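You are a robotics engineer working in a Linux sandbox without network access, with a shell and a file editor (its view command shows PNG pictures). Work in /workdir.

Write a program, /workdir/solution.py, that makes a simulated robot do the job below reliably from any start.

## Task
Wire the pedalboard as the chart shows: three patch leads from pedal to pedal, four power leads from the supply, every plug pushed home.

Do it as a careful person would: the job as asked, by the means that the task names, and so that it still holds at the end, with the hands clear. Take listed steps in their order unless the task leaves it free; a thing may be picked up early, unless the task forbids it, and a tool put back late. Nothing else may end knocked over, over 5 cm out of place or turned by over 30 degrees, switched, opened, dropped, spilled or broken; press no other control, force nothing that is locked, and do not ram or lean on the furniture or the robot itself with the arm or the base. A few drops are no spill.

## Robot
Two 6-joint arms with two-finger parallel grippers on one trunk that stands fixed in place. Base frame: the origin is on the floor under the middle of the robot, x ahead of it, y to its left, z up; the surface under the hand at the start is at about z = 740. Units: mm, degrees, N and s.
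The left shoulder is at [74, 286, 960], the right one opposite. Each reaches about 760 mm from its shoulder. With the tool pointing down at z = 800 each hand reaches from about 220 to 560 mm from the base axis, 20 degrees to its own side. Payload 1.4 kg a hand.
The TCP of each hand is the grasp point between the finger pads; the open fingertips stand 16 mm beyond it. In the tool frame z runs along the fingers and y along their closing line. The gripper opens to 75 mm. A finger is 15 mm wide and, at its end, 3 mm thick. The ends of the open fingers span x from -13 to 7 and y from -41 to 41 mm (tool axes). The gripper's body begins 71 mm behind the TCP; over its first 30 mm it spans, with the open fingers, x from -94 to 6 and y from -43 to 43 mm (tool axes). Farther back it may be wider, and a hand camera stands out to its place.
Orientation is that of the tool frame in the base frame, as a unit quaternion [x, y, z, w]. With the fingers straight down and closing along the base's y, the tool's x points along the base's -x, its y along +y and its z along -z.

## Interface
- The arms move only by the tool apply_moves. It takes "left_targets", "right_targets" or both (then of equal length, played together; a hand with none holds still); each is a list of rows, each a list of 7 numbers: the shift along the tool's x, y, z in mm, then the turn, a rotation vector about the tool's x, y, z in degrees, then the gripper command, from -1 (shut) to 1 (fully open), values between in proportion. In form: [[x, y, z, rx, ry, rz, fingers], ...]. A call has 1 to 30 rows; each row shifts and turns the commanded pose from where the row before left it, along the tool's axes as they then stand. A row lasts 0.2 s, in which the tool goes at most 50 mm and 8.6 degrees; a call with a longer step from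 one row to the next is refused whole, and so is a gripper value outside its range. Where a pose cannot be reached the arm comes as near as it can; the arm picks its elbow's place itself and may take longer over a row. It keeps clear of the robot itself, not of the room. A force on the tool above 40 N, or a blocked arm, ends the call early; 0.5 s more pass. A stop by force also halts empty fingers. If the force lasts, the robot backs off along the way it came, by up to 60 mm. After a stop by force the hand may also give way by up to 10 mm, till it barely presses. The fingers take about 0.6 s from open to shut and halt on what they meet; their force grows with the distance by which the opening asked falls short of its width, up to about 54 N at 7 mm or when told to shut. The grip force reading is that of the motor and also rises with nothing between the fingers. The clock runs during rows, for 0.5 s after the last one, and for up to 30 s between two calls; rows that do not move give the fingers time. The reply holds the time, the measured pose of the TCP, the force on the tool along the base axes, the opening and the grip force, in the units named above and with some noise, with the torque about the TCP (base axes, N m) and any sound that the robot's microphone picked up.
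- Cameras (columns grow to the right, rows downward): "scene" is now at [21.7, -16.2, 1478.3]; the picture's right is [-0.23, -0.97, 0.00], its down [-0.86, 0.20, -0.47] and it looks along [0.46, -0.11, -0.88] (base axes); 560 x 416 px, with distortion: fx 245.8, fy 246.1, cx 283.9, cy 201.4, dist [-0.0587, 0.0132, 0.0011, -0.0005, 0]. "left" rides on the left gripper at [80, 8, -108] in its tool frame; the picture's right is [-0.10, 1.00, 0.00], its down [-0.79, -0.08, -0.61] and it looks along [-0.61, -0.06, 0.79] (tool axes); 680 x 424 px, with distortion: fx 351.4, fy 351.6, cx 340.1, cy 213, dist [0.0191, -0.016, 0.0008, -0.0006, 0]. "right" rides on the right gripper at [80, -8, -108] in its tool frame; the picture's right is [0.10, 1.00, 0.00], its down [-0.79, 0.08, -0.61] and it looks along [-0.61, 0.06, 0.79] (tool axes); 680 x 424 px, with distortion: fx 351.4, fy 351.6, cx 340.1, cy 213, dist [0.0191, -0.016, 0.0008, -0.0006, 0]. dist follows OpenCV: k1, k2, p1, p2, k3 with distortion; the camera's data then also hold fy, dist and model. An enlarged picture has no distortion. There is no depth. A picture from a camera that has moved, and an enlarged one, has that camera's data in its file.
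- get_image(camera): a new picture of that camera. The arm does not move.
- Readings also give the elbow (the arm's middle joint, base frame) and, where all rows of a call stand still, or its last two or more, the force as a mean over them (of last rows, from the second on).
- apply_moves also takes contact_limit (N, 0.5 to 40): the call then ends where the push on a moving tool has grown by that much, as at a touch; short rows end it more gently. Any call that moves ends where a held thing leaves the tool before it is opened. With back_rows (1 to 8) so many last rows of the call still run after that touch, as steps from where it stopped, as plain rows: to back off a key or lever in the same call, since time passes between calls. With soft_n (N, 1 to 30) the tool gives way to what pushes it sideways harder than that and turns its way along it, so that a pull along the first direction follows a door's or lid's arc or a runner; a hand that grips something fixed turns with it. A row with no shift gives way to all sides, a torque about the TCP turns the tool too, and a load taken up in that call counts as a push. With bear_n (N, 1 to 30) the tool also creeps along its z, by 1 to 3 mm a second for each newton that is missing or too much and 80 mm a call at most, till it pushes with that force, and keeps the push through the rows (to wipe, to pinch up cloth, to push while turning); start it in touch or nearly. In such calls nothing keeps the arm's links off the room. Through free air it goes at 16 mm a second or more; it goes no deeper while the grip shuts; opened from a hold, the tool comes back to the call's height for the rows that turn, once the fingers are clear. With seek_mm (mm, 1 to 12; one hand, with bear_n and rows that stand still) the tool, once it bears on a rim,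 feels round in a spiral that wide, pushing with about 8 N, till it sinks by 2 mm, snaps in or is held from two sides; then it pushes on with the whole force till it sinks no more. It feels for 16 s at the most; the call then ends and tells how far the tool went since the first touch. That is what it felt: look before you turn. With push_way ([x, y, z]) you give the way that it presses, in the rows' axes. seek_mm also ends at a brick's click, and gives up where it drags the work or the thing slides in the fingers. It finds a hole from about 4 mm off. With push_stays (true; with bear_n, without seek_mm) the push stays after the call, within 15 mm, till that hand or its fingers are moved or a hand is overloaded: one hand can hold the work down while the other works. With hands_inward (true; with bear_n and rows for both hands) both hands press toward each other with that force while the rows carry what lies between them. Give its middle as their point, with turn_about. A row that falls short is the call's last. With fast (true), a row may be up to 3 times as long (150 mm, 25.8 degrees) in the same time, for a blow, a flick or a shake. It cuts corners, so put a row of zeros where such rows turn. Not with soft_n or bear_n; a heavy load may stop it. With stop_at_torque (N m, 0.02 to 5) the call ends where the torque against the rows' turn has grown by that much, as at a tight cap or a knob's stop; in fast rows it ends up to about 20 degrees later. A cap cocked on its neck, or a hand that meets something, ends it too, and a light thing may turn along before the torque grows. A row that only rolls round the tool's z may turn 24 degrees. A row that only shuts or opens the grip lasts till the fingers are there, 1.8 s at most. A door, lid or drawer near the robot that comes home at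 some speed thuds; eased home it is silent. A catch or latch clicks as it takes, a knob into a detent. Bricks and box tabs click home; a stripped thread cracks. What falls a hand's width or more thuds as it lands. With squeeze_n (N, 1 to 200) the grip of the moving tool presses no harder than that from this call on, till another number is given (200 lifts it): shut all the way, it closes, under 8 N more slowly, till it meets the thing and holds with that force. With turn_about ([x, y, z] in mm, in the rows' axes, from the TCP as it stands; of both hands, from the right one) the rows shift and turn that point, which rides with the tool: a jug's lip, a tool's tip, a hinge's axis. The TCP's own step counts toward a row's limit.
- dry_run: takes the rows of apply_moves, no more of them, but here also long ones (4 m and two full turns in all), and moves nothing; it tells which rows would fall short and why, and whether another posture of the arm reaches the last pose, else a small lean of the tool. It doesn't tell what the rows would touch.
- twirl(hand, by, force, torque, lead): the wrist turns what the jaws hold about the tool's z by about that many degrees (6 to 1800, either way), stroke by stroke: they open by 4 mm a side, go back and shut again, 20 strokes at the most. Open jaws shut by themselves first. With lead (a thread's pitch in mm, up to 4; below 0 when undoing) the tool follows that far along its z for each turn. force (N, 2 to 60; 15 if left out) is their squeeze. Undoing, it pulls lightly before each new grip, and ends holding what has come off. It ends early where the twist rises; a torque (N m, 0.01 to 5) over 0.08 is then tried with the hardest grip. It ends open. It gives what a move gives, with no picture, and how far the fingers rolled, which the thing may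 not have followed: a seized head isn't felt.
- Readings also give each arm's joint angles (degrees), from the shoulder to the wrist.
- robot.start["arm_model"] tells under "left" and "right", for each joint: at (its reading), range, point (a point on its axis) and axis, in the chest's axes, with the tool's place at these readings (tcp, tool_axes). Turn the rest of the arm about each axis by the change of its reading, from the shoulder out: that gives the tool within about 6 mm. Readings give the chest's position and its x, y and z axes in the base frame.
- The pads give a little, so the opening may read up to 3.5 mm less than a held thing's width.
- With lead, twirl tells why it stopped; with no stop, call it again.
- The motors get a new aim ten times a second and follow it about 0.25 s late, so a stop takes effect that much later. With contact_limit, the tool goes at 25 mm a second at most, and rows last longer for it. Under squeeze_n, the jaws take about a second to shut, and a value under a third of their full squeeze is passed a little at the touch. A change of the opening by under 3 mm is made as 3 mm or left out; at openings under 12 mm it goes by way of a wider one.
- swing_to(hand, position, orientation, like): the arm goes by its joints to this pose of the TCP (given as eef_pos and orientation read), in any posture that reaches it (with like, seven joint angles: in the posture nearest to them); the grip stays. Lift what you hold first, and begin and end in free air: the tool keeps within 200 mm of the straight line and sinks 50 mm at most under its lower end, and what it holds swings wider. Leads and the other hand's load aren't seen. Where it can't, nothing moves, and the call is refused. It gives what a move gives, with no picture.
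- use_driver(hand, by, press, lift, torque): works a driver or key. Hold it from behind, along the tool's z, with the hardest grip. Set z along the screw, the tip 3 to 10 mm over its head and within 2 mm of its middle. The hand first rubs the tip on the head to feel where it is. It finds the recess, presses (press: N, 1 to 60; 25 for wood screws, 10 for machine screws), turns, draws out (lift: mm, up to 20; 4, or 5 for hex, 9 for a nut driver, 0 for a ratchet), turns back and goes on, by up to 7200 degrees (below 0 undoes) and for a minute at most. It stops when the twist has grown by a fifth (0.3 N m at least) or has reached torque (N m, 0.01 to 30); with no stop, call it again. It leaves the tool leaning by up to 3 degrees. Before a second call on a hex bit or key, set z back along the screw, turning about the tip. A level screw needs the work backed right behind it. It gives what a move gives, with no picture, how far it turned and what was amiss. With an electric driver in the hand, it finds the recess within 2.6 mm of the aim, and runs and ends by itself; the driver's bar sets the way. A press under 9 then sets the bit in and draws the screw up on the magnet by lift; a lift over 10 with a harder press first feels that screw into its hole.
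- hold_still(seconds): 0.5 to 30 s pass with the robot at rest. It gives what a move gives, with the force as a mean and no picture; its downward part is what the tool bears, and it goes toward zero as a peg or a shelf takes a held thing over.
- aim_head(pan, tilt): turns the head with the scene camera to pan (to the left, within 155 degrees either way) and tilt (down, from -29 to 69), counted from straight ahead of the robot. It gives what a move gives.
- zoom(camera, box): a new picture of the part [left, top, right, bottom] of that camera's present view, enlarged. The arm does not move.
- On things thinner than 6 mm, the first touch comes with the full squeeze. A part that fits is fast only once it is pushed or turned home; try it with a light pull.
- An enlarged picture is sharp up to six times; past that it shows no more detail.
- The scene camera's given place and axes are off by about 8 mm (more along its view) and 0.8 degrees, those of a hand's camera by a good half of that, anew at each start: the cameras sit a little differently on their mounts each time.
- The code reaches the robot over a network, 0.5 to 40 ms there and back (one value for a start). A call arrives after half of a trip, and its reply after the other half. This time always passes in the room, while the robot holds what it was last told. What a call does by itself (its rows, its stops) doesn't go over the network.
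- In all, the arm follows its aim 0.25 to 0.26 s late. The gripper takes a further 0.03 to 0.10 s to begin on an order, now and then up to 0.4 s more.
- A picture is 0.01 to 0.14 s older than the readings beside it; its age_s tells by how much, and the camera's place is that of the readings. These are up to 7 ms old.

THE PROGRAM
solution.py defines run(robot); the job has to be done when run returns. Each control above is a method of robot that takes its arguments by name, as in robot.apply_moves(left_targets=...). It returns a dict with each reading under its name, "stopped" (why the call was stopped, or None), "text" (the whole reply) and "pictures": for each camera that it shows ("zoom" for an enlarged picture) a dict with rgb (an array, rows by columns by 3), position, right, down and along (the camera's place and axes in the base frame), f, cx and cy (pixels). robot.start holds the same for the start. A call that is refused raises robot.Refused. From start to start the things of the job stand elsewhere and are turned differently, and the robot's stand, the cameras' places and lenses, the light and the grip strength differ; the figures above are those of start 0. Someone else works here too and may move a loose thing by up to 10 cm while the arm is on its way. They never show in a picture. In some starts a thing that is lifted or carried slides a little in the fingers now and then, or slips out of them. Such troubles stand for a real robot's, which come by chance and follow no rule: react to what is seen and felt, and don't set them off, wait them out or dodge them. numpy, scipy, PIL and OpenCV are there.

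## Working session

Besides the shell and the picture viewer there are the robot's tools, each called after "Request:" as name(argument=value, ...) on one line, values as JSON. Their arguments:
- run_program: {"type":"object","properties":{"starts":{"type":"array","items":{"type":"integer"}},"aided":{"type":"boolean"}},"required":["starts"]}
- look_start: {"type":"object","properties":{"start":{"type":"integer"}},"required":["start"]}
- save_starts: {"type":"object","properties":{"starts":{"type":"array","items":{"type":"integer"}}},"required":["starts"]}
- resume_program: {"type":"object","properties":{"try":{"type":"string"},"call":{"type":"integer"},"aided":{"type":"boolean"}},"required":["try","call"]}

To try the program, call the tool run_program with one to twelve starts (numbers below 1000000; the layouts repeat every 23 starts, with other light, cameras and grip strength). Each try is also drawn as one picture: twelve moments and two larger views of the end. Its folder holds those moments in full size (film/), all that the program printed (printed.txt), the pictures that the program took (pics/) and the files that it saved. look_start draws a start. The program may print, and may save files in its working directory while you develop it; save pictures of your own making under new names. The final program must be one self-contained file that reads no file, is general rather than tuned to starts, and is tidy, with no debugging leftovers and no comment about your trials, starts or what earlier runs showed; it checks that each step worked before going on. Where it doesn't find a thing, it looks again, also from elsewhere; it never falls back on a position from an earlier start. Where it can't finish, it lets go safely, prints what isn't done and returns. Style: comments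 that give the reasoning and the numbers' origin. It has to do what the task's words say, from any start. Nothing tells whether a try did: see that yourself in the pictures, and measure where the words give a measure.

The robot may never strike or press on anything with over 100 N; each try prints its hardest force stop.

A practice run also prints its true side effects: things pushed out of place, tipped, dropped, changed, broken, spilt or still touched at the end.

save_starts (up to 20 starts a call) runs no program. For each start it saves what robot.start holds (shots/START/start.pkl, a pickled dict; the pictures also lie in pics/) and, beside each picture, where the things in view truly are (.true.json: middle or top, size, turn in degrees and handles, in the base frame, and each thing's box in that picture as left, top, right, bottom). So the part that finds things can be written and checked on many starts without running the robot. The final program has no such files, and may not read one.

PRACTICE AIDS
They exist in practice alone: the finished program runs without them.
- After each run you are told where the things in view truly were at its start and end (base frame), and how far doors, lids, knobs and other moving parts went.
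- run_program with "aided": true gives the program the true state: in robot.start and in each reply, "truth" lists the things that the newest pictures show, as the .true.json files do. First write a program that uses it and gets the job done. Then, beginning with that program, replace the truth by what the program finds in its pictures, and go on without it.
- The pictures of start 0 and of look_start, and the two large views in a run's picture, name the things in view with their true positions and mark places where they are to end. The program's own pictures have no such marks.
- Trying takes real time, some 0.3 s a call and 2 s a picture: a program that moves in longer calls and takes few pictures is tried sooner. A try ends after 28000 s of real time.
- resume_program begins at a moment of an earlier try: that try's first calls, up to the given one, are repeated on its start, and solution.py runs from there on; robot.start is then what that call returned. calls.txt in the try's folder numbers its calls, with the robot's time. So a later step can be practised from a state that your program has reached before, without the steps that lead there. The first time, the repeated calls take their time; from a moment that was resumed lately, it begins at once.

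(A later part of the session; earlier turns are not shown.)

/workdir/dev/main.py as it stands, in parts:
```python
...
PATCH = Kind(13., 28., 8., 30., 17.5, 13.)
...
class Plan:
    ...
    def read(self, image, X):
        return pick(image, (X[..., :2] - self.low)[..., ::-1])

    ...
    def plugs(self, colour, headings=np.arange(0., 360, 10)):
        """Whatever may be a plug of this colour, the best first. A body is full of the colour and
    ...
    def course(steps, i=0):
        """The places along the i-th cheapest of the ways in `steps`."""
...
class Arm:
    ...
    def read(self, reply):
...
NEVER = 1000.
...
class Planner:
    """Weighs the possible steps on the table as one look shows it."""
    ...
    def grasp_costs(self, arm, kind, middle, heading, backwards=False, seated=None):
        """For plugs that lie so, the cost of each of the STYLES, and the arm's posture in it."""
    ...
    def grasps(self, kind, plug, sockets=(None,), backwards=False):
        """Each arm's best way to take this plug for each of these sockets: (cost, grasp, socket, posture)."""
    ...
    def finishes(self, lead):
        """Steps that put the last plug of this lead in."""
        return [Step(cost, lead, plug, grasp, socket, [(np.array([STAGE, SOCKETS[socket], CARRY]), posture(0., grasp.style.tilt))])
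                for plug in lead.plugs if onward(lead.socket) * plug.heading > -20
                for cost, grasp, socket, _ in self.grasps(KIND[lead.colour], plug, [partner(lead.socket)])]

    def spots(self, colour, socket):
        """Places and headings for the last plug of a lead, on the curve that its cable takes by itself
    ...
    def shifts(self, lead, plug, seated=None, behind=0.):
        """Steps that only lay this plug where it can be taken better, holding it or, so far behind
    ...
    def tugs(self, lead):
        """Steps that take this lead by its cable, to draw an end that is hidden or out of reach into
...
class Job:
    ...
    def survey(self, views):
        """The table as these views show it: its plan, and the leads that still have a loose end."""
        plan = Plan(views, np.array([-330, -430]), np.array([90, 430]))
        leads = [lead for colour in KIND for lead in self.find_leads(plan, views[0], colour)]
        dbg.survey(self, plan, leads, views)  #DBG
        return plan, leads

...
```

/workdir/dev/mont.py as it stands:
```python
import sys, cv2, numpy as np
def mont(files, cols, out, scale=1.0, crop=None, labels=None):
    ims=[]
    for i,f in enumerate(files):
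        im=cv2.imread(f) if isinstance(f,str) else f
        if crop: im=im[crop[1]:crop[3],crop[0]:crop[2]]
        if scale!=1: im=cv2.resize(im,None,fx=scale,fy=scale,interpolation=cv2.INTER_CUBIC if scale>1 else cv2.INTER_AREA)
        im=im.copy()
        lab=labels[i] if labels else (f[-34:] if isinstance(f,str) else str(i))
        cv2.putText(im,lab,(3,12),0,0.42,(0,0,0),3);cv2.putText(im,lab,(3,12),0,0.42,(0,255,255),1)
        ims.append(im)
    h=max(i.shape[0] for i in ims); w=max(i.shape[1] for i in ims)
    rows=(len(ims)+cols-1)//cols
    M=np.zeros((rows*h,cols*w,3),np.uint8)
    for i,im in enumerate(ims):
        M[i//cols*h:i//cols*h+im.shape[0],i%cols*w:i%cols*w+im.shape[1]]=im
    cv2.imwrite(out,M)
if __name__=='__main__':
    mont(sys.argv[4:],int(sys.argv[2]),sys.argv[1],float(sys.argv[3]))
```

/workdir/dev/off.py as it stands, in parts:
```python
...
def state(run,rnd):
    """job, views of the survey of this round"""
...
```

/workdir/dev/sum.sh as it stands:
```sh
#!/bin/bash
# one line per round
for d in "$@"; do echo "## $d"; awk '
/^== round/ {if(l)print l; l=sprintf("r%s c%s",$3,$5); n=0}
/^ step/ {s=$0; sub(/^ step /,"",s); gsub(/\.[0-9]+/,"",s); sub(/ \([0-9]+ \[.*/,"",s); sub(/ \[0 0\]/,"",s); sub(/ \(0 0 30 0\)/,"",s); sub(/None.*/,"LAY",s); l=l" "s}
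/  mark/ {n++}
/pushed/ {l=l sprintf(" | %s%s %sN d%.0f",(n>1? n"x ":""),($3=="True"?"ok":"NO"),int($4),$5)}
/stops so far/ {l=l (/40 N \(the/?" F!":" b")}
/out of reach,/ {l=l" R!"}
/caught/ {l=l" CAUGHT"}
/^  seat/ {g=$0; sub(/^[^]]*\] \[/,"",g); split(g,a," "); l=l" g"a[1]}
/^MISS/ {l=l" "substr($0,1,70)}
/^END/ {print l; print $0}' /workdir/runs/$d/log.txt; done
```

Request:
run_program(starts=[299,301,308,310,311,315,316,317,318,319,320,321])

```text
start 299: the program ran to its end; ended at 1275 s after 865 calls; force stops 0; side effects: none; picture: runs/055_start299/film.png
truly, at the start (base frame, mm): orange patch lead middle [298.0, 83.0, 743.0]; orange patch plug middle [319.0, 184.0, 746.0], turned -54.0 degrees; orange patch plug middle [281.0, -19.0, 747.0], turned 136.0 degrees; orange patch lead middle [313.0, -253.0, 743.0]; orange patch plug middle [321.0, -151.0, 746.0], turned -164.0 degrees; orange patch plug middle [305.0, -356.0, 746.0], turned -164.0 degrees; blue patch lead middle [276.0, 11.0, 743.0]; blue patch plug middle [274.0, 193.0, 746.0], turned 168.0 degrees; blue patch plug middle [278.0, -166.0, 746.0], turned -165.0 degrees; black power lead middle [357.0, 87.0, 742.0]; black power plug middle [372.0, 238.0, 745.0], turned -176.0 degrees; black power plug middle [340.0, -64.0, 745.0], turned -176.0 degrees; white power lead middle [441.0, -301.0, 742.0]; white power plug middle [442.0, -192.0, 745.0], turned -168.0 degrees; white power plug middle [440.0, -410.0, 745.0], turned -169.0 degrees; white power lead middle [459.0, 19.0, 742.0]
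truly, at the end (base frame, mm): orange patch lead middle [434.0, 77.0, 775.0]; orange patch plug middle [498.0, 96.0, 781.0], turned 71.0 degrees; orange patch plug middle [500.0, 52.0, 781.0], turned -88.0 degrees; orange patch lead middle [454.0, -300.0, 774.0]; orange patch plug middle [517.0, -283.0, 781.0], turned 79.0 degrees; orange patch plug middle [519.0, -327.0, 781.0], turned 123.0 degrees; blue patch lead middle [422.0, -113.0, 766.0]; blue patch plug middle [503.0, -10.0, 781.0], turned -43.0 degrees; blue patch plug middle [514.0, -221.0, 781.0], turned 143.0 degrees; black power lead middle [429.0, 32.0, 771.0]; black power plug middle [499.0, -71.0, 781.0], turned 90.0 degrees; black power plug middle [489.0, 127.0, 781.0], turned -173.0 degrees; white power lead middle [444.0, -36.0, 777.0]; white power plug middle [494.0, 21.0, 782.0], turned -124.0 degrees; white power plug middle [500.0, -101.0, 781.0], turned 50.0 degrees; white power lead middle [451.0, -189.0, 775.0]
All seven leads are in.
calls 865 real 2800

start 301: the program ran to its end; ended at 1429 s after 909 calls; force stops 1, the hardest at 40 N; side effects: none; picture: runs/055_start301/film.png
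truly, at the start (base frame, mm): orange patch lead middle [235.0, 128.0, 743.0]; orange patch plug middle [205.0, 226.0, 746.0], turned -142.0 degrees; orange patch plug middle [266.0, 29.0, 746.0], turned -142.0 degrees; orange patch lead middle [234.0, -231.0, 747.0]; orange patch plug middle [257.0, -131.0, 746.0], turned 168.0 degrees; orange patch plug middle [218.0, -333.0, 747.0], turned -14.0 degrees; blue patch lead middle [237.0, -167.0, 743.0]; blue patch plug middle [217.0, 12.0, 746.0], turned -156.0 degrees; blue patch plug middle [256.0, -346.0, 746.0], turned -158.0 degrees; black power lead middle [347.0, -5.0, 742.0]; black power plug middle [327.0, 146.0, 745.0], turned -163.0 degrees; black power plug middle [366.0, -156.0, 745.0], turned -165.0 degrees; white power lead middle [330.0, -181.0, 742.0]; white power plug middle [328.0, -72.0, 745.0], turned -166.0 degrees; white power plug middle [332.0, -290.0, 745.0], turned -167.0 degrees; white power lead middle [371.0, 137.0, 742.0]
truly, at the end (base frame, mm): orange patch lead middle [337.0, 144.0, 771.0]; orange patch plug middle [399.0, 154.0, 781.0], turned 84.0 degrees; orange patch plug middle [398.0, 109.0, 781.0], turned 96.0 degrees; orange patch lead middle [330.0, -243.0, 775.0]; orange patch plug middle [394.0, -226.0, 781.0], turned 85.0 degrees; orange patch plug middle [394.0, -271.0, 781.0], turned 90.0 degrees; blue patch lead middle [319.0, -62.0, 768.0]; blue patch plug middle [398.0, 47.0, 781.0], turned -62.0 degrees; blue patch plug middle [395.0, -164.0, 781.0], turned -119.0 degrees; black power lead middle [325.0, 92.0, 768.0]; black power plug middle [389.0, -13.0, 781.0], turned -76.0 degrees; black power plug middle [392.0, 185.0, 780.0], turned 93.0 degrees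; white power lead middle [335.0, -128.0, 776.0]; white power plug middle [387.0, -195.0, 781.0], turned 84.0 degrees; white power plug middle [389.0, -73.0, 781.0], turned 90.0 degrees; white power lead middle [337.0, 25.0, 777.0]
Once more, for the fingers closed at 0.0 mm, not on the plug alone
Once more, for the fingers closed at 2.3 mm, not on the plug alone
Once more, for the fingers closed at 2.1 mm, not on the plug alone
All seven leads are in.
calls 909 real 2942

start 308: the program ran to its end; ended at 1173 s after 814 calls; force stops 1, the hardest at 40 N; side effects: none; picture: runs/055_start308/film.png
truly, at the start (base frame, mm): orange patch lead middle [326.0, 320.0, 743.0]; orange patch plug middle [296.0, 419.0, 746.0], turned -142.0 degrees; orange patch plug middle [357.0, 222.0, 746.0], turned -142.0 degrees; orange patch lead middle [331.0, -57.0, 743.0]; orange patch plug middle [347.0, 45.0, 746.0], turned -168.0 degrees; orange patch plug middle [315.0, -158.0, 746.0], turned -168.0 degrees; blue patch lead middle [284.0, 149.0, 743.0]; blue patch plug middle [280.0, 329.0, 746.0], turned -161.0 degrees; blue patch plug middle [288.0, -31.0, 746.0], turned -160.0 degrees; black power lead middle [376.0, 268.0, 742.0]; black power plug middle [379.0, 420.0, 745.0], turned -171.0 degrees; black power plug middle [373.0, 116.0, 745.0], turned -171.0 degrees; white power lead middle [394.0, -58.0, 742.0]; white power plug middle [392.0, 51.0, 745.0], turned -165.0 degrees; white power plug middle [397.0, -166.0, 745.0], turned -167.0 degrees; white power lead middle [436.0, 215.0, 742.0]
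truly, at the end (base frame, mm): orange patch lead middle [454.0, 311.0, 776.0]; orange patch plug middle [517.0, 323.0, 781.0], turned -89.0 degrees; orange patch plug middle [517.0, 278.0, 781.0], turned 98.0 degrees; orange patch lead middle [455.0, -73.0, 774.0]; orange patch plug middle [519.0, -58.0, 781.0], turned -38.0 degrees; orange patch plug middle [520.0, -102.0, 781.0], turned 98.0 degrees; blue patch lead middle [434.0, 119.0, 765.0]; blue patch plug middle [517.0, 216.0, 781.0], turned -69.0 degrees; blue patch plug middle [519.0, 5.0, 781.0], turned -118.0 degrees; black power lead middle [447.0, -29.0, 782.0]; black power plug middle [512.0, -132.0, 781.0], turned -92.0 degrees; white power lead middle [459.0, 40.0, 775.0]; white power plug middle [511.0, 95.0, 781.0], turned 173.0 degrees; white power lead middle [458.0, 194.0, 779.0]; white power plug middle [511.0, 126.0, 781.0], turned 89.0 degrees; white power plug middle [510.0, 247.0, 781.0], turned 91.0 degrees
All seven leads are in.
calls 814 real 2638

start 310: the program ran to its end; ended at 1349 s after 937 calls; force stops 0; side effects: none; picture: runs/055_start310/film.png
truly, at the start (base frame, mm): orange patch lead middle [364.0, 171.0, 745.0]; orange patch plug middle [336.0, 270.0, 746.0], turned 8.0 degrees; orange patch plug middle [394.0, 72.0, 747.0], turned -123.0 degrees; orange patch lead middle [360.0, -116.0, 743.0]; orange patch plug middle [352.0, -14.0, 746.0], turned -155.0 degrees; orange patch plug middle [367.0, -219.0, 746.0], turned -155.0 degrees; blue patch lead middle [294.0, -38.0, 743.0]; blue patch plug middle [295.0, 141.0, 746.0], turned -162.0 degrees; blue patch plug middle [293.0, -218.0, 746.0], turned -162.0 degrees; black power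 lead middle [395.0, 96.0, 742.0]; black power plug middle [403.0, 247.0, 745.0], turned -173.0 degrees; black power plug middle [386.0, -56.0, 745.0], turned -175.0 degrees; white power lead middle [402.0, -240.0, 742.0]; white power plug middle [411.0, -131.0, 745.0], turned -172.0 degrees; white power plug middle [393.0, -348.0, 745.0], turned -173.0 degrees; white power lead middle [491.0, 179.0, 742.0]
truly, at the end (base frame, mm): orange patch lead middle [441.0, 107.0, 776.0]; orange patch plug middle [501.0, 129.0, 781.0], turned -82.0 degrees; orange patch plug middle [508.0, 85.0, 781.0], turned -86.0 degrees; orange patch lead middle [500.0, -269.0, 775.0]; orange patch plug middle [560.0, -247.0, 781.0], turned -79.0 degrees; orange patch plug middle [567.0, -291.0, 781.0], turned 109.0 degrees; blue patch lead middle [450.0, -85.0, 765.0]; blue patch plug middle [518.0, 23.0, 781.0], turned -69.0 degrees; blue patch plug middle [551.0, -186.0, 781.0], turned 178.0 degrees; black power lead middle [444.0, 54.0, 766.0]; black power plug middle [489.0, 158.0, 781.0], turned -41.0 degrees; black power plug middle [520.0, -38.0, 781.0], turned -81.0 degrees; white power lead middle [485.0, -160.0, 775.0]; white power plug middle [529.0, -97.0, 781.0], turned -80.0 degrees; white power plug middle [548.0, -217.0, 781.0], turned -173.0 degrees; white power lead middle [462.0, -10.0, 775.0]
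Once more, for a finger came down on something
Once more, for a finger came down on something
Once more, for a finger came down on something
Once more, for the fingers closed at 0.0 mm, not on the plug alone
Once more, for the fingers closed at 0.0 mm, not on the plug alone
All seven leads are in.
calls 937 real 2893

start 311: the program ran to its end; ended at 1164 s after 824 calls; force stops 1, the hardest at 40 N; side effects: none; picture: runs/055_start311/film.png
truly, at the start (base frame, mm): orange patch lead middle [268.0, 303.0, 743.0]; orange patch plug middle [257.0, 405.0, 746.0], turned -153.0 degrees; orange patch plug middle [279.0, 200.0, 746.0], turned -153.0 degrees; orange patch lead middle [261.0, -47.0, 743.0]; orange patch plug middle [280.0, 54.0, 746.0], turned -170.0 degrees; orange patch plug middle [242.0, -148.0, 746.0], turned -170.0 degrees; blue patch lead middle [218.0, 216.0, 743.0]; blue patch plug middle [216.0, 396.0, 746.0], turned -161.0 degrees; blue patch plug middle [220.0, 36.0, 746.0], turned -161.0 degrees; black power lead middle [324.0, 257.0, 742.0]; black power plug middle [316.0, 409.0, 745.0], turned -167.0 degrees; black power plug middle [336.0, 105.0, 745.0], turned -166.0 degrees; white power lead middle [324.0, -59.0, 742.0]; white power plug middle [324.0, 50.0, 745.0], turned -167.0 degrees; white power plug middle [324.0, -168.0, 745.0], turned -168.0 degrees; white power lead middle [356.0, 329.0, 742.0]
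truly, at the end (base frame, mm): orange patch lead middle [349.0, -33.0, 774.0]; orange patch plug middle [413.0, -23.0, 781.0], turned -93.0 degrees; orange patch plug middle [411.0, -67.0, 781.0], turned 160.0 degrees; orange patch lead middle [370.0, 346.0, 775.0]; orange patch plug middle [432.0, 312.0, 781.0], turned -84.0 degrees; orange patch plug middle [434.0, 357.0, 781.0], turned 86.0 degrees; blue patch lead middle [339.0, 158.0, 765.0]; blue patch plug middle [428.0, 250.0, 781.0], turned -93.0 degrees; blue patch plug middle [417.0, 39.0, 781.0], turned -109.0 degrees; black power lead middle [358.0, 299.0, 771.0]; black power plug middle [418.0, 190.0, 781.0], turned -36.0 degrees; black power plug middle [429.0, 387.0, 781.0], turned 84.0 degrees; white power lead middle [357.0, 76.0, 776.0]; white power plug middle [414.0, 130.0, 781.0], turned -93.0 degrees; white power plug middle [407.0, 8.0, 781.0], turned -123.0 degrees; white power lead middle [368.0, 231.0, 776.0]
Once more, for stopped in row 1 (left hand): the force on the tool passed its limit at 40 N (the readings are from after the stop); the commanded pose is now the measured one
All seven leads are in.
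calls 824 real 2425

start 315: the program ran to its end; ended at 1071 s after 737 calls; force stops 1, the hardest at 40 N; side effects: none; picture: runs/055_start315/film.png
truly, at the start (base frame, mm): orange patch lead middle [241.0, 179.0, 743.0]; orange patch plug middle [234.0, 282.0, 746.0], turned -155.0 degrees; orange patch plug middle [248.0, 76.0, 746.0], turned -156.0 degrees; orange patch lead middle [265.0, -208.0, 743.0]; orange patch plug middle [263.0, -105.0, 746.0], turned -158.0 degrees; orange patch plug middle [266.0, -311.0, 746.0], turned -158.0 degrees; blue patch lead middle [217.0, -63.0, 743.0]; blue patch plug middle [208.0, 117.0, 746.0], turned -159.0 degrees; blue patch plug middle [226.0, -242.0, 746.0], turned -158.0 degrees; black power lead middle [302.0, 143.0, 742.0]; black power plug middle [275.0, 293.0, 745.0], turned -160.0 degrees; black power plug middle [328.0, -7.0, 745.0], turned -160.0 degrees; white power lead middle [329.0, -243.0, 742.0]; white power plug middle [323.0, -134.0, 745.0], turned -164.0 degrees; white power plug middle [335.0, -352.0, 745.0], turned -165.0 degrees; white power lead middle [360.0, 185.0, 742.0]
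truly, at the end (base frame, mm): orange patch lead middle [350.0, 171.0, 775.0]; orange patch plug middle [412.0, 193.0, 781.0], turned 68.0 degrees; orange patch plug middle [416.0, 149.0, 781.0], turned -90.0 degrees; orange patch lead middle [385.0, -205.0, 774.0]; orange patch plug middle [447.0, -185.0, 781.0], turned 85.0 degrees; orange patch plug middle [451.0, -229.0, 781.0], turned 107.0 degrees; blue patch lead middle [347.0, -19.0, 767.0]; blue patch plug middle [422.0, 88.0, 781.0], turned 67.0 degrees; blue patch plug middle [441.0, -123.0, 781.0], turned 117.0 degrees; black power lead middle [347.0, 127.0, 773.0]; black power plug middle [402.0, 223.0, 781.0], turned 25.0 degrees; black power plug middle [420.0, 26.0, 781.0], turned -82.0 degrees; white power lead middle [378.0, -94.0, 774.0]; white power plug middle [426.0, -34.0, 781.0], turned -84.0 degrees; white power plug middle [437.0, -155.0, 781.0], turned -123.0 degrees; white power lead middle [365.0, 59.0, 779.0]
All seven leads are in.
calls 737 real 2132

start 316: the program ran to its end; ended at 1143 s after 764 calls; force stops 0; side effects: none; picture: runs/055_start316/film.png
truly, at the start (base frame, mm): orange patch lead middle [328.0, 265.0, 743.0]; orange patch plug middle [311.0, 367.0, 746.0], turned -149.0 degrees; orange patch plug middle [346.0, 164.0, 746.0], turned -150.0 degrees; orange patch lead middle [332.0, -108.0, 743.0]; orange patch plug middle [353.0, -7.0, 746.0], turned -170.0 degrees; orange patch plug middle [311.0, -209.0, 746.0], turned -171.0 degrees; blue patch lead middle [304.0, 61.0, 743.0]; blue patch plug middle [304.0, 241.0, 746.0], turned -162.0 degrees; blue patch plug middle [304.0, -119.0, 746.0], turned -161.0 degrees; black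 power lead middle [476.0, 149.0, 742.0]; black power plug middle [483.0, 301.0, 745.0], turned -173.0 degrees; black power plug middle [469.0, -3.0, 745.0], turned -172.0 degrees; white power lead middle [395.0, -24.0, 742.0]; white power plug middle [364.0, 80.0, 745.0], turned -150.0 degrees; white power plug middle [426.0, -129.0, 745.0], turned -152.0 degrees; white power lead middle [415.0, 281.0, 742.0]
truly, at the end (base frame, mm): orange patch lead middle [480.0, 230.0, 776.0]; orange patch plug middle [545.0, 245.0, 781.0], turned 72.0 degrees; orange patch plug middle [544.0, 200.0, 781.0], turned -93.0 degrees; orange patch lead middle [465.0, -147.0, 774.0]; orange patch plug middle [529.0, -135.0, 781.0], turned 74.0 degrees; orange patch plug middle [528.0, -179.0, 781.0], turned 106.0 degrees; blue patch lead middle [452.0, 45.0, 767.0]; blue patch plug middle [541.0, 138.0, 781.0], turned 16.0 degrees; blue patch plug middle [532.0, -73.0, 781.0], turned 170.0 degrees; black power lead middle [470.0, 186.0, 771.0]; black power plug middle [531.0, 78.0, 781.0], turned 87.0 degrees; black power plug middle [539.0, 276.0, 781.0], turned 90.0 degrees; white power lead middle [474.0, -34.0, 774.0]; white power plug middle [528.0, 18.0, 781.0], turned -92.0 degrees; white power plug middle [523.0, -104.0, 781.0], turned -93.0 degrees; white power lead middle [481.0, 118.0, 780.0]
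All seven leads are in.
calls 764 real 2365

start 317: the program ran to its end; ended at 572 s after 320 calls; force stops 0; side effects: none; picture: runs/055_start317/film.png
truly, at the start (base frame, mm): orange patch lead middle [291.0, 219.0, 743.0]; orange patch plug middle [301.0, 321.0, 746.0], turned -165.0 degrees; orange patch plug middle [280.0, 116.0, 746.0], turned -165.0 degrees; orange patch lead middle [325.0, -130.0, 743.0]; orange patch plug middle [328.0, -27.0, 746.0], turned -161.0 degrees; orange patch plug middle [322.0, -233.0, 746.0], turned -161.0 degrees; blue patch lead middle [234.0, 126.0, 743.0]; blue patch plug middle [231.0, 306.0, 746.0], turned -161.0 degrees; blue patch plug middle [238.0, -54.0, 746.0], turned -160.0 degrees; black power lead middle [405.0, 114.0, 742.0]; black power plug middle [372.0, 262.0, 745.0], turned -156.0 degrees; black power plug middle [448.0, -32.0, 745.0], turned -155.0 degrees; white power lead middle [310.0, -55.0, 742.0]; white power plug middle [342.0, 49.0, 745.0], turned 176.0 degrees; white power plug middle [278.0, -159.0, 745.0], turned 175.0 degrees; white power lead middle [442.0, 209.0, 742.0]
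truly, at the end (base frame, mm): orange patch lead middle [439.0, 182.0, 773.0]; orange patch plug middle [502.0, 202.0, 781.0], turned 12.0 degrees; orange patch plug middle [504.0, 158.0, 781.0], turned -87.0 degrees; orange patch lead middle [455.0, -196.0, 774.0]; orange patch plug middle [518.0, -178.0, 781.0], turned 33.0 degrees; orange patch plug middle [520.0, -222.0, 781.0], turned 113.0 degrees; blue patch lead middle [374.0, 191.0, 761.0]; blue patch plug middle [229.0, 297.0, 747.0], turned 63.0 degrees; blue patch plug middle [507.0, 96.0, 781.0], turned 131.0 degrees; black power lead middle [405.0, 114.0, 742.0]; black power plug middle [372.0, 262.0, 745.0], turned -156.0 degrees; black power plug middle [448.0, -32.0, 745.0], turned -155.0 degrees; white power lead middle [308.0, -54.0, 742.0]; white power plug middle [342.0, 49.0, 746.0], turned -17.0 degrees; white power plug middle [277.0, -159.0, 746.0], turned -14.0 degrees; white power lead middle [442.0, 209.0, 742.0]
Once more, for only steps that have failed before are left
No loose plug can be taken.
Not done: DELAY IN, DRIVE 9V, supply 1, PHASE 9V, supply 2, supply 3, DELAY 9V, supply 4, REVERB 9V
calls 320 real 1021

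start 318: the program ran to its end; ended at 1092 s after 742 calls; force stops 0; side effects: none; picture: runs/055_start318/film.png
truly, at the start (base frame, mm): orange patch lead middle [315.0, 174.0, 743.0]; orange patch plug middle [314.0, 277.0, 746.0], turned -158.0 degrees; orange patch plug middle [317.0, 71.0, 746.0], turned -158.0 degrees; orange patch lead middle [294.0, -169.0, 743.0]; orange patch plug middle [314.0, -68.0, 746.0], turned -170.0 degrees; orange patch plug middle [275.0, -270.0, 746.0], turned -170.0 degrees; blue patch lead middle [248.0, 14.0, 743.0]; blue patch plug middle [250.0, 194.0, 746.0], turned -163.0 degrees; blue patch plug middle [245.0, -165.0, 746.0], turned -162.0 degrees; black power lead middle [358.0, 193.0, 742.0]; black power plug middle [344.0, 345.0, 745.0], turned -165.0 degrees; black power plug middle [372.0, 42.0, 745.0], turned -165.0 degrees; white power lead middle [367.0, -122.0, 742.0]; white power plug middle [370.0, -13.0, 745.0], turned -169.0 degrees; white power plug middle [363.0, -231.0, 745.0], turned -170.0 degrees; white power lead middle [404.0, 218.0, 742.0]
truly, at the end (base frame, mm): orange patch lead middle [414.0, 242.0, 776.0]; orange patch plug middle [479.0, 254.0, 781.0], turned 74.0 degrees; orange patch plug middle [476.0, 210.0, 781.0], turned -98.0 degrees; orange patch lead middle [388.0, -134.0, 775.0]; orange patch plug middle [452.0, -125.0, 781.0], turned -93.0 degrees; orange patch plug middle [449.0, -169.0, 781.0], turned 112.0 degrees; blue patch lead middle [381.0, 58.0, 767.0]; blue patch plug middle [472.0, 148.0, 781.0], turned -77.0 degrees; blue patch plug middle [457.0, -63.0, 781.0], turned 177.0 degrees; black power lead middle [402.0, 198.0,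 771.0]; black power plug middle [460.0, 88.0, 781.0], turned 37.0 degrees; black power plug middle [474.0, 285.0, 781.0], turned 88.0 degrees; white power lead middle [399.0, -24.0, 775.0]; white power plug middle [455.0, 28.0, 781.0], turned -94.0 degrees; white power plug middle [447.0, -94.0, 781.0], turned 120.0 degrees; white power lead middle [410.0, 130.0, 780.0]
All seven leads are in.
calls 742 real 2355

start 319: the program ran to its end; ended at 1075 s after 717 calls; force stops 0; side effects: none; picture: runs/055_start319/film.png
truly, at the start (base frame, mm): orange patch lead middle [299.0, 186.0, 743.0]; orange patch plug middle [312.0, 288.0, 746.0], turned -166.0 degrees; orange patch plug middle [287.0, 84.0, 746.0], turned -166.0 degrees; orange patch lead middle [298.0, -113.0, 743.0]; orange patch plug middle [298.0, -10.0, 746.0], turned -159.0 degrees; orange patch plug middle [298.0, -216.0, 746.0], turned -159.0 degrees; blue patch lead middle [270.0, 72.0, 743.0]; blue patch plug middle [276.0, 252.0, 746.0], turned -164.0 degrees; blue patch plug middle [265.0, -108.0, 746.0], turned -163.0 degrees; black power lead middle [358.0, 169.0, 742.0]; black power plug middle [362.0, 321.0, 745.0], turned -172.0 degrees; black power plug middle [353.0, 17.0, 745.0], turned -171.0 degrees; white power lead middle [348.0, -159.0, 742.0]; white power plug middle [365.0, -51.0, 745.0], turned -176.0 degrees; white power plug middle [330.0, -266.0, 745.0], turned -177.0 degrees; white power lead middle [430.0, 212.0, 742.0]
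truly, at the end (base frame, mm): orange patch lead middle [442.0, 214.0, 775.0]; orange patch plug middle [507.0, 230.0, 781.0], turned 31.0 degrees; orange patch plug middle [507.0, 186.0, 781.0], turned -93.0 degrees; orange patch lead middle [440.0, -164.0, 775.0]; orange patch plug middle [505.0, -150.0, 781.0], turned 79.0 degrees; orange patch plug middle [504.0, -194.0, 781.0], turned 100.0 degrees; blue patch lead middle [422.0, 29.0, 766.0]; blue patch plug middle [506.0, 124.0, 781.0], turned -76.0 degrees; blue patch plug middle [505.0, -88.0, 781.0], turned -115.0 degrees; black power lead middle [435.0, 172.0, 772.0]; black power plug middle [500.0, 261.0, 781.0], turned -18.0 degrees; black power plug middle [498.0, 64.0, 781.0], turned -119.0 degrees; white power lead middle [446.0, -51.0, 773.0]; white power plug middle [498.0, -119.0, 781.0], turned 44.0 degrees; white power plug middle [498.0, 3.0, 781.0], turned 91.0 degrees; white power lead middle [447.0, 99.0, 780.0]
All seven leads are in.
calls 717 real 2278

start 320: the program ran to its end; ended at 1137 s after 764 calls; force stops 0; side effects: none; picture: runs/055_start320/film.png
truly, at the start (base frame, mm): orange patch lead middle [418.0, 115.0, 743.0]; orange patch plug middle [416.0, 218.0, 746.0], turned -158.0 degrees; orange patch plug middle [420.0, 12.0, 746.0], turned -158.0 degrees; orange patch lead middle [410.0, -218.0, 743.0]; orange patch plug middle [427.0, -116.0, 746.0], turned -169.0 degrees; orange patch plug middle [393.0, -319.0, 746.0], turned -169.0 degrees; blue patch lead middle [354.0, 91.0, 743.0]; blue patch plug middle [372.0, 270.0, 746.0], turned -168.0 degrees; blue patch plug middle [336.0, -88.0, 746.0], turned -167.0 degrees; black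 power lead middle [460.0, 135.0, 742.0]; black power plug middle [450.0, 287.0, 745.0], turned -166.0 degrees; black power plug middle [471.0, -17.0, 745.0], turned -166.0 degrees; white power lead middle [455.0, -233.0, 742.0]; white power plug middle [464.0, -125.0, 745.0], turned -172.0 degrees; white power plug middle [445.0, -342.0, 745.0], turned -173.0 degrees; white power lead middle [500.0, 160.0, 742.0]
truly, at the end (base frame, mm): orange patch lead middle [481.0, 187.0, 775.0]; orange patch plug middle [545.0, 203.0, 781.0], turned 66.0 degrees; orange patch plug middle [545.0, 159.0, 781.0], turned -90.0 degrees; orange patch lead middle [478.0, -194.0, 776.0]; orange patch plug middle [543.0, -177.0, 781.0], turned 70.0 degrees; orange patch plug middle [543.0, -221.0, 781.0], turned -96.0 degrees; blue patch lead middle [460.0, 1.0, 766.0]; blue patch plug middle [545.0, 97.0, 781.0], turned -68.0 degrees; blue patch plug middle [543.0, -115.0, 781.0], turned 164.0 degrees; black power lead middle [472.0, 143.0, 771.0]; black power plug middle [537.0, 36.0, 781.0], turned 62.0 degrees; black power plug middle [538.0, 234.0, 781.0], turned 91.0 degrees; white power lead middle [484.0, -78.0, 775.0]; white power plug middle [536.0, -24.0, 781.0], turned -90.0 degrees; white power plug middle [536.0, -146.0, 781.0], turned -106.0 degrees; white power lead middle [485.0, 74.0, 778.0]
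Once more, for the fingers closed at 0.0 mm, not on the plug alone
All seven leads are in.
calls 764 real 2390

start 321: the program ran to its end; ended at 1157 s after 812 calls; force stops 1, the hardest at 40 N; side effects: none; picture: runs/055_start321/film.png
truly, at the start (base frame, mm): orange patch lead middle [304.0, 227.0, 743.0]; orange patch plug middle [309.0, 330.0, 746.0], turned -162.0 degrees; orange patch plug middle [300.0, 124.0, 746.0], turned -162.0 degrees; orange patch lead middle [310.0, -64.0, 743.0]; orange patch plug middle [312.0, 39.0, 746.0], turned -160.0 degrees; orange patch plug middle [308.0, -167.0, 746.0], turned -160.0 degrees; blue patch lead middle [248.0, 115.0, 743.0]; blue patch plug middle [245.0, 295.0, 746.0], turned -161.0 degrees; blue patch plug middle [250.0, -64.0, 746.0], turned -160.0 degrees; black power lead middle [385.0, 94.0, 745.0]; black power plug middle [382.0, 245.0, 745.0], turned -169.0 degrees; black power plug middle [412.0, -57.0, 745.0], turned -173.0 degrees; white power lead middle [330.0, -150.0, 742.0]; white power plug middle [338.0, -42.0, 745.0], turned -171.0 degrees; white power plug middle [322.0, -259.0, 745.0], turned -173.0 degrees; white power lead middle [398.0, 213.0, 742.0]
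truly, at the end (base frame, mm): orange patch lead middle [439.0, 257.0, 775.0]; orange patch plug middle [504.0, 267.0, 781.0], turned 68.0 degrees; orange patch plug middle [500.0, 223.0, 781.0], turned -96.0 degrees; orange patch lead middle [399.0, -118.0, 774.0]; orange patch plug middle [464.0, -111.0, 781.0], turned 72.0 degrees; orange patch plug middle [460.0, -155.0, 781.0], turned 94.0 degrees; blue patch lead middle [399.0, 75.0, 768.0]; blue patch plug middle [493.0, 161.0, 781.0], turned -80.0 degrees; blue patch plug middle [471.0, -49.0, 781.0], turned -125.0 degrees; black power lead middle [424.0, 212.0, 776.0]; black power plug middle [479.0, 102.0, 781.0], turned 68.0 degrees; black power plug middle [501.0, 298.0, 781.0], turned 85.0 degrees; white power lead middle [415.0, -7.0, 775.0]; white power plug middle [460.0, -79.0, 781.0], turned 37.0 degrees; white power plug middle [473.0, 42.0, 781.0], turned 85.0 degrees; white power lead middle [433.0, 136.0, 779.0]
Once more, for the fingers closed at 0.0 mm, not on the plug alone
All seven leads are in.
calls 812 real 2613
```

```bash
cd /workdir/dev; ./sum.sh 055_start317 | cut -c1-170; awk '/== round 5/,0' /workdir/runs/055_start317/log.txt | grep -E "round|lead|step |  or|MISS" | grep -v "     step" | cut -c1-190 | head -40; cat pl.py; ls /workdir/runs/055_start317 | grep plan
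```

```text
## 055_start317
r1 c27 15 blue [-276 -21] -90 left (0 0 30 2) PHASE OUT | ok 13N d33 g0.2
r2 c71 36 orange [-200 331] 80 left DRIVE OUT | ok 18N d32 g0.0
r3 c121 8 orange [-189 176] -162 left (180 0 30 0) LAY
r4 c141 0 orange [-152 117] -125 left PHASE IN  | ok 10N d34 g0.3
r5 c187 35 orange [-199 -205] -93 right (0 0 20 0) REVERB IN | ok 15N d32 g-0.1
r6 c232 2 orange [-179 -149] 144 right (-16 0 20 0) DELAY OUT  | ok 13N d33 g0.0
r7 c276 MISS only steps that have failed before are left
r8 c298
END calls 320 t 572.40 real 1020.97 cpu 68.22
== round 5 call 187 t 303.70 real 570.39
 lead orange None 1 (([-200.0 -205.0] -94 1.15) ([-187.0 -21.0] 85 1.14))
 lead blue PHASE OUT 8 (([-261.0 313.0] 151 1.12))
 lead white None 3 (([-169.0 66.0] 69 1.17) ([-241.0 -139.0] -108 1.13))
 lead white None 10 (([-79.0 115.0] -97 1.18) ([-45.0 330.0] 80 1.16))
 lead black None 2 (([-116.0 -253.0] -89 1.05) ([-120.0 52.0] 87 1.03))
 lead black None 9 (([-67.0 -20.0] -73 0.98) ([-131.0 278.0] 99 0.89))
 step 35.62 orange [-199.8 -205.5] -93.59 right (0.00 0.00 20.00 0.00) [0.0 0.0] REVERB IN (0 [-114.6 -209.8] [-180.8 -142.2] 142.00)
    or 38.81 orange [-199.8 -205.5] -93.59 right (0.00 0.00 20.00 0.00) [0.0 0.0] DELAY OUT (0 [-114.6 -180.5] [-180.8 -98.2] 142.00)
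    or 38.83 orange [-186.7 -20.6] 85.04 right (0.00 0.00 30.00 0.00) [0.0 0.0] REVERB IN (2 [-72.0 -212.0] [-188.0 -164.7] -172.40)
== round 6 call 232 t 381.90 real 739.75
 lead orange REVERB IN 3 (([-179.0 -150.0] 145 1.15))
 lead blue PHASE OUT 8 (([-261.0 313.0] 151 1.12))
 lead white None 2 (([-169.0 66.0] 69 1.18) ([-242.0 -140.0] -106 1.14))
 lead white None 10 (([-79.0 115.0] -97 1.18) ([-45.0 330.0] 80 1.15))
 lead black None 5 (([-116.0 -253.0] -89 1.06) ([-119.0 52.0] 87 1.03))
 lead black None 9 (([-67.0 -20.0] -73 0.98) ([-131.0 278.0] 98 0.90))
 step 2.80 orange [-179.3 -149.9] 144.70 right (-16.00 0.00 20.00 0.00) [0.0 0.0] DELAY OUT 
== round 7 call 276 t 450.90 real 883.88
 lead blue PHASE OUT 7 (([-261.0 313.0] 151 1.12))
 lead white None 2 (([-168.0 66.0] 69 1.18) ([-242.0 -140.0] -105 1.11))
 lead white None 11 (([-79.0 115.0] -97 1.18) ([-45.0 330.0] 80 1.15))
 lead black None 2 (([-116.0 -253.0] -89 1.06) ([-120.0 52.0] 87 1.04))
 lead black None 9 (([-67.0 -20.0] -73 0.98) ([-131.0 278.0] 99 0.90))
 lead blue PHASE OUT 8 (([-261.0 313.0] 151 1.13))
 lead white None 3 (([-169.0 67.0] 70 1.17) ([-242.0 -139.0] -105 1.14))
 lead white None 10 (([-79.0 115.0] -99 1.18) ([-46.0 330.0] 79 1.16))
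 lead black None 2 (([-120.0 52.0] 88 1.10) ([-116.0 -253.0] -89 1.06))
 lead black None 6 (([-67.0 -20.0] -77 1.05) ([-131.0 277.0] 101 1.00))
 lead blue PHASE OUT 22 (([-226.0 290.0] 137 0.66))
 lead white None 41 (([-169.0 66.0] 68 1.14))
 lead white None 42 (([-79.0 115.0] -98 1.14))
 lead black None 42 (([-131.0 278.0] 100 0.87) ([-67.0 -20.0] -73 0.90))
 lead blue PHASE OUT 50 ()
 lead white None 4 (([-242.0 -139.0] -106 1.19) ([-168.0 68.0] 70 1.09))
 lead white None 42 (([-79.0 115.0] -100 1.10))
 lead black None 18 (([-120.0 54.0] 87 1.06) ([-116.0 -236.0] -92 0.65))
 lead blue PHASE OUT 50 ()
 lead white None 41 (([-80.0 116.0] -99 1.15))
 lead white None 41 (([-170.0 66.0] 69 1.14))
import sys,cv2; from mont import mont
ims=[];labs=[]
for a in sys.argv[1:]:
    run,rs=a.split(':')
    for r in rs.split(','):
        im=cv2.imread('/workdir/runs/%s/plan%02d.png'%(run.replace('s','_start') if 'start' not in run else run,int(r)))
        if im is not None: ims.append(im[40:390,50:790]); labs.append(run+' r'+r)
mont(ims,3 if len(ims)>6 else 2,'m1.png',0.88 if len(ims)>6 else 1.2,labels=labs)
plan01.png
plan02.png
plan03.png
plan04.png
plan05.png
plan06.png
plan07.png
plan08.png
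```

```bash
cd /workdir/dev; cat > t317.py <<'EOF'
from off import *
dbg.log=lambda *a:None
ims=[];labs=[]
for r in (1,2,7):
    job,vs=state('055_start317',r)
    plan,leads=job.survey(vs)
    ims.append(plan.rgb[::-1,::-1,::-1].copy()); labs.append(str(r))
P=Planner(job,vs[0],plan,leads)
lead=[l for l in leads if l.colour=='blue'][0]
# reach map of upright grasps
im=ims[-1].copy()
x,y=np.mgrid[-320:-20:10,-60:420:10]
mid=np.c_[x.ravel(),y.ravel(),0*x.ravel()].astype(float)
kind=PATCH
for h,col,off in ((150,(0,255,0),0),):
    c=np.min([P.grasp_costs(a,kind,mid,np.full(len(mid),float(h)),b)[0].min(1) for a in job.arms for b in (False,True)],0)
    for m,cc in zip(mid,c):
        if cc<NEVER: cv2.circle(im,(int(859-(m[1]+430)),int(419-(m[0]+330))),2,col,-1)
ims.append(im); labs.append('graspable at 150')
mont(ims,2,'m1.png',labels=labs)
print('finishes',[s.cost for s in P.finishes(lead)])
print('grasps',[(g[0],g[1].arm.name,g[1].style) for b in (False,True) for g in P.grasps(PATCH,lead.plugs[0],backwards=b)])
print('shifts',[(s.cost,s.grasp.arm.name) for s in P.shifts(lead,lead.plugs[0])])
print('tugs',[(round(s.cost),s.grasp.arm.name,s.grasp.kind.grip,round(s.plug.heading)) for s in P.tugs(lead)])
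m,h,t=P.spots('blue','PHASE OUT'); print('spots',(t<NEVER).sum(),np.round(h[t<NEVER]))
print(lead.course[::6,:2].round().tolist())
EOF
python t317.py; grep -A3 " step " /workdir/runs/055_start317/log.txt | head -4
```

```text
finishes []
grasps [(4.207737684249878, 'left', Style(skew=180.0, lean=0.0, tilt=-20.0, lift=2.5))]
shifts [(1011.1990117499936, 'left')]
tugs [(1012, 'left', 51.0, 139), (1012, 'left', 66.0, 136), (1013, 'left', 81.0, 136), (1013, 'left', 96.0, 138), (1013, 'left', 111.0, 140)]
spots 19 [ -90.  -90.  -90.  -95.  -80.  -95.  -80. -110.  -95.  -80. -100.  -85.  -70. -100.  -85.  -70. -100.  -85.  -70.]
[[-11.0, 110.0], [-29.0, 113.0], [-43.0, 124.0], [-52.0, 139.0], [-59.0, 156.0], [-63.0, 173.0], [-68.0, 191.0], [-79.0, 205.0], [-94.0, 213.0], [-112.0, 218.0], [-129.0, 223.0], [-146.0, 228.0], [-163.0, 235.0], [-178.0, 244.0], [-192.0, 256.0], [-206.0, 268.0], [-218.0, 280.0], [-231.0, 293.0]]
 step 15.10 blue [-276.8 -21.8] -90.66 left (0.00 0.00 30.00 2.50) [0.0 0.0] PHASE OUT (0 [-140.3 63.4] [-270.6 292.7] 87.30)
    or 16.40 blue [-269.4 318.0] 87.80 left (0.00 0.00 30.00 0.00) [0.0 0.0] PHASE OUT (0 [-137.8 176.7] [-276.8 3.1] -89.93)
    or 16.63 orange [-199.7 -205.4] -93.68 right (0.00 0.00 20.00 0.00) [0.0 0.0] REVERB IN (0 [-114.6 -209.8] [-180.8 -142.2] 142.00)
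  no marks left 0
```

View /workdir/dev/m1.png

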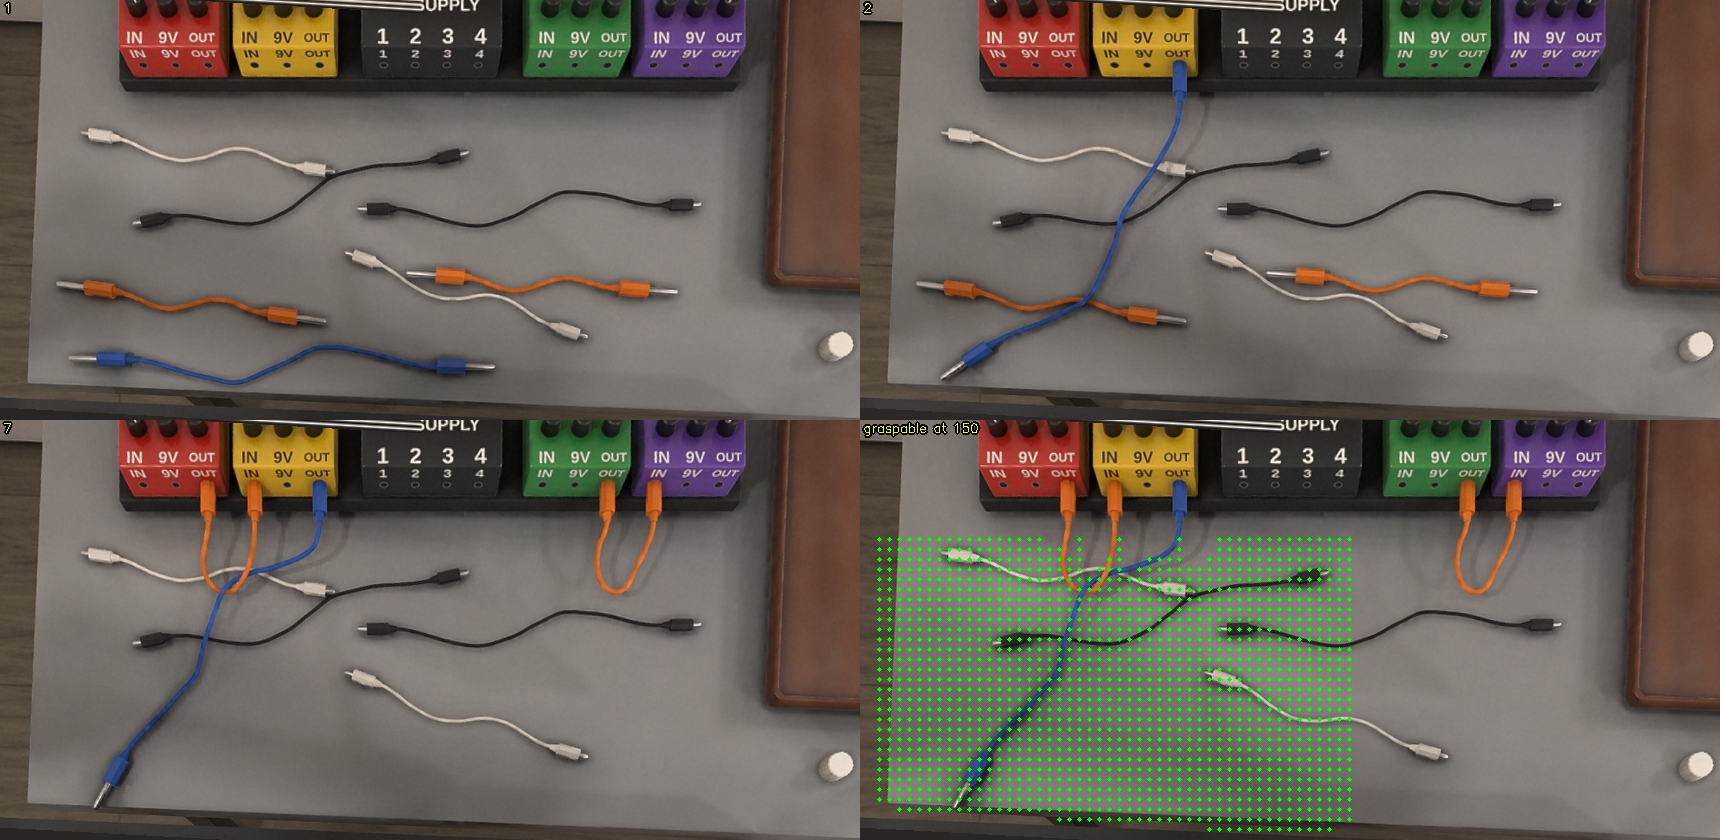

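```bash
cd /workdir/dev; python - <<'EOF'
import glob,re,collections
C=collections.defaultdict(lambda:[0,0])
for f in sorted(glob.glob('/workdir/runs/0[45]*/log.txt')):
    if f.split('/')[3]<'047': continue
    for b in open(f).read().split('== round ')[1:]:
        m=re.search(r'^ step .*? (left|right) (TUG \S+ )?\((\S+) (\S+) (\S+) (\S+)\) \[.*?\] (None|\S+)',b,re.M)
        if m:
            k=('tug' if m[2] else 'lay' if m[7]=='None' else 'put','back' if abs(float(m[3]))>90 else 'fwd',abs(float(m[4]))>0,float(m[5]))
            C[k][0]+=1; C[k][1]+='MISS' in b
for k in sorted(C): print(k,C[k])
EOF
for s in 301 310 311 320 321; do ./sum.sh 055_start$s | grep -E "##|MISS|LAY|F!" | cut -c1-150; done
```

```text
('lay', 'back', False, -20.0) [9, 1]
('lay', 'back', False, 0.0) [9, 0]
('lay', 'back', False, 20.0) [9, 1]
('lay', 'back', False, 30.0) [66, 1]
('lay', 'back', False, 45.0) [2, 1]
('lay', 'fwd', False, 30.0) [34, 4]
('lay', 'fwd', False, 45.0) [2, 0]
('put', 'fwd', False, 20.0) [184, 22]
('put', 'fwd', False, 30.0) [648, 31]
('put', 'fwd', True, 20.0) [4, 0]
('put', 'fwd', True, 30.0) [57, 12]
('tug', 'back', False, -20.0) [5, 0]
('tug', 'back', False, 0.0) [1, 0]
('tug', 'back', False, 30.0) [5, 2]
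('tug', 'back', True, 20.0) [1, 0]
('tug', 'back', True, 30.0) [6, 2]
('tug', 'fwd', False, 20.0) [3, 1]
('tug', 'fwd', False, 30.0) [20, 2]
('tug', 'fwd', False, 45.0) [1, 0]
('tug', 'fwd', True, 30.0) [36, 16]
## 055_start301
r2 c72 4 orange [-180 -153] 145 right (0 -25 30 0) DELAY OUT  | ok 10N d31 g-0.2
r4 c167 13 orange [-185 219] 154 left (180 0 -20 0) LAY
r7 c260 16 blue [-180 56] 95 right (0 -15 30 2) PHASE OUT MISS the fingers closed at 0.0 mm, not on the plug alone
r8 c276 18 blue [-140 -281] -82 right DELAY IN | ok 10N d31 g0.5
r9 c320 20 blue [-316 28] 152 right TUG 231 (0 0 20 0) LAY
r10 c339 11 blue [-188 80] 96 right (0 -25 30 0) PHASE OUT  MISS the fingers closed at 2.3 mm, not on the plug alone
r11 c370 10 blue [-185 31] 102 right (0 -15 30 0) PHASE OUT  MISS the fingers closed at 2.1 mm, not on the plug alone
r12 c399 25 blue [-237 110] 119 right TUG 141 (180 0 -20 0) LAY
r15 c491 3 white [-68 -14] 93 right [10 0] DELAY 9V F! | ok 13N d10 g-0.1
## 055_start310
r1 c27 9 blue [-260 -88] -98 right (8 0 20 0) DELAY IN | ok 10N d32 g0.0
r4 c151 8 orange [-187 -168] 152 right (180 0 30 0) LAY
r5 c171 1 orange [-133 -96] 115 right (0 0 20 0) DELAY OUT  | ok 15N d33 g-0.0
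r7 c259 15 orange [-181 226] 150 left (180 0 30 0) LAY
r8 c281 4 orange [-87 301] 83 left (0 0 20 2) DRIVE OUT  MISS a finger came down on something
r9 c296 7 orange [-88 301] 83 left (0 0 20 2) DRIVE OUT  MISS a finger came down on something
r10 c311 19 orange [-88 301] 83 left (0 0 20 2) DRIVE OUT  MISS a finger came down on something
r11 c324 23 orange [-83 304] 76 right TUG 51 LAY
r12 c342 16 orange [-126 289] 109 left (180 0 30 0) LAY
r13 c361 29 orange [-86 306] 76 left TUG 51 (180 0 30 0) LAY
r14 c381 18 orange [-152 268] 123 left (180 0 30 0) LAY
r15 c400 30 orange [-119 303] 106 right TUG 81 LAY
r16 c417 2 orange [-83 282] 62 left (0 0 30 2) DRIVE OUT  MISS the fingers closed at 0.0 mm, not on the plug alone
r17 c433 5 orange [-87 286] 69 left (0 0 30 2) DRIVE OUT  MISS the fingers closed at 0.0 mm, not on the plug alone
r21 c589 7 white [-182 -243] -103 right DELAY 9V | ok 10N d8 g-0.7
r27 c828 23 white [-173 32] -119 left LAY
r28 c845 26 white [-163 12] -115 left [-0 -10] LAY
## 055_start311
r1 c27 14 blue [-198 -108] -85 left (0 -15 30 0) DELAY IN | NO 12N d21 g-9.9
r6 c205 2 orange [-186 -168] 155 right (0 -15 30 0) DELAY OUT  | ok 10N d31 g0.4
r8 c298 8 orange [-187 128] -152 left (180 0 -20 0) LAY
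r15 c580 10 white [-82 -318] -86 right (16 0 30 0) DELAY 9V | ok 13N d9 g-0.2
r18 c725 1 black [-151 196] 53 left (8 0 30 0) DRIVE 9V  F! MISS stopped in row 1 (left hand): the force on the tool passed its li
## 055_start320
r4 c163 8 blue [-225 -109] -104 left LAY
r5 c184 19 blue [-118 -164] -86 right (0 0 20 2) DELAY IN  | ok 15N d35 g0.1
r6 c226 13 orange [-115 -115] 82 right DELAY OUT | ok 18N d33 g-0.1
r7 c269 10 orange [-182 -217] -154 right (180 0 30 0) LAY
r12 c474 1 black [-127 194] 47 left [-5 8] DRIVE 9V  MISS the fingers closed at 0.0 mm, not on the plug alone
r14 c532 7 white [-98 -334] -94 right DELAY 9V | ok 10N d11 g-0.0
## 055_start321
r2 c75 4 blue [-232 -103] -104 left (0 0 30 2) DELAY IN  | ok 10N d32 g0.2
r4 c160 7 orange [-186 169] -153 left (180 0 20 0) LAY
r7 c265 0 orange [-183 -158] 149 right DELAY OUT  | ok 10N d34 g0.3
r8 c312 5 white [-134 -113] 89 right DELAY 9V F! | ok 13N d11 g-0.1
r16 c679 13 white [-159 4] -87 left (180 0 -20 0) [5 8] LAY MISS the fingers closed at 0.0 mm, not on the plug alone
r17 c695 11 white [-188 -8] -102 left (180 0 0 0) LAY
```

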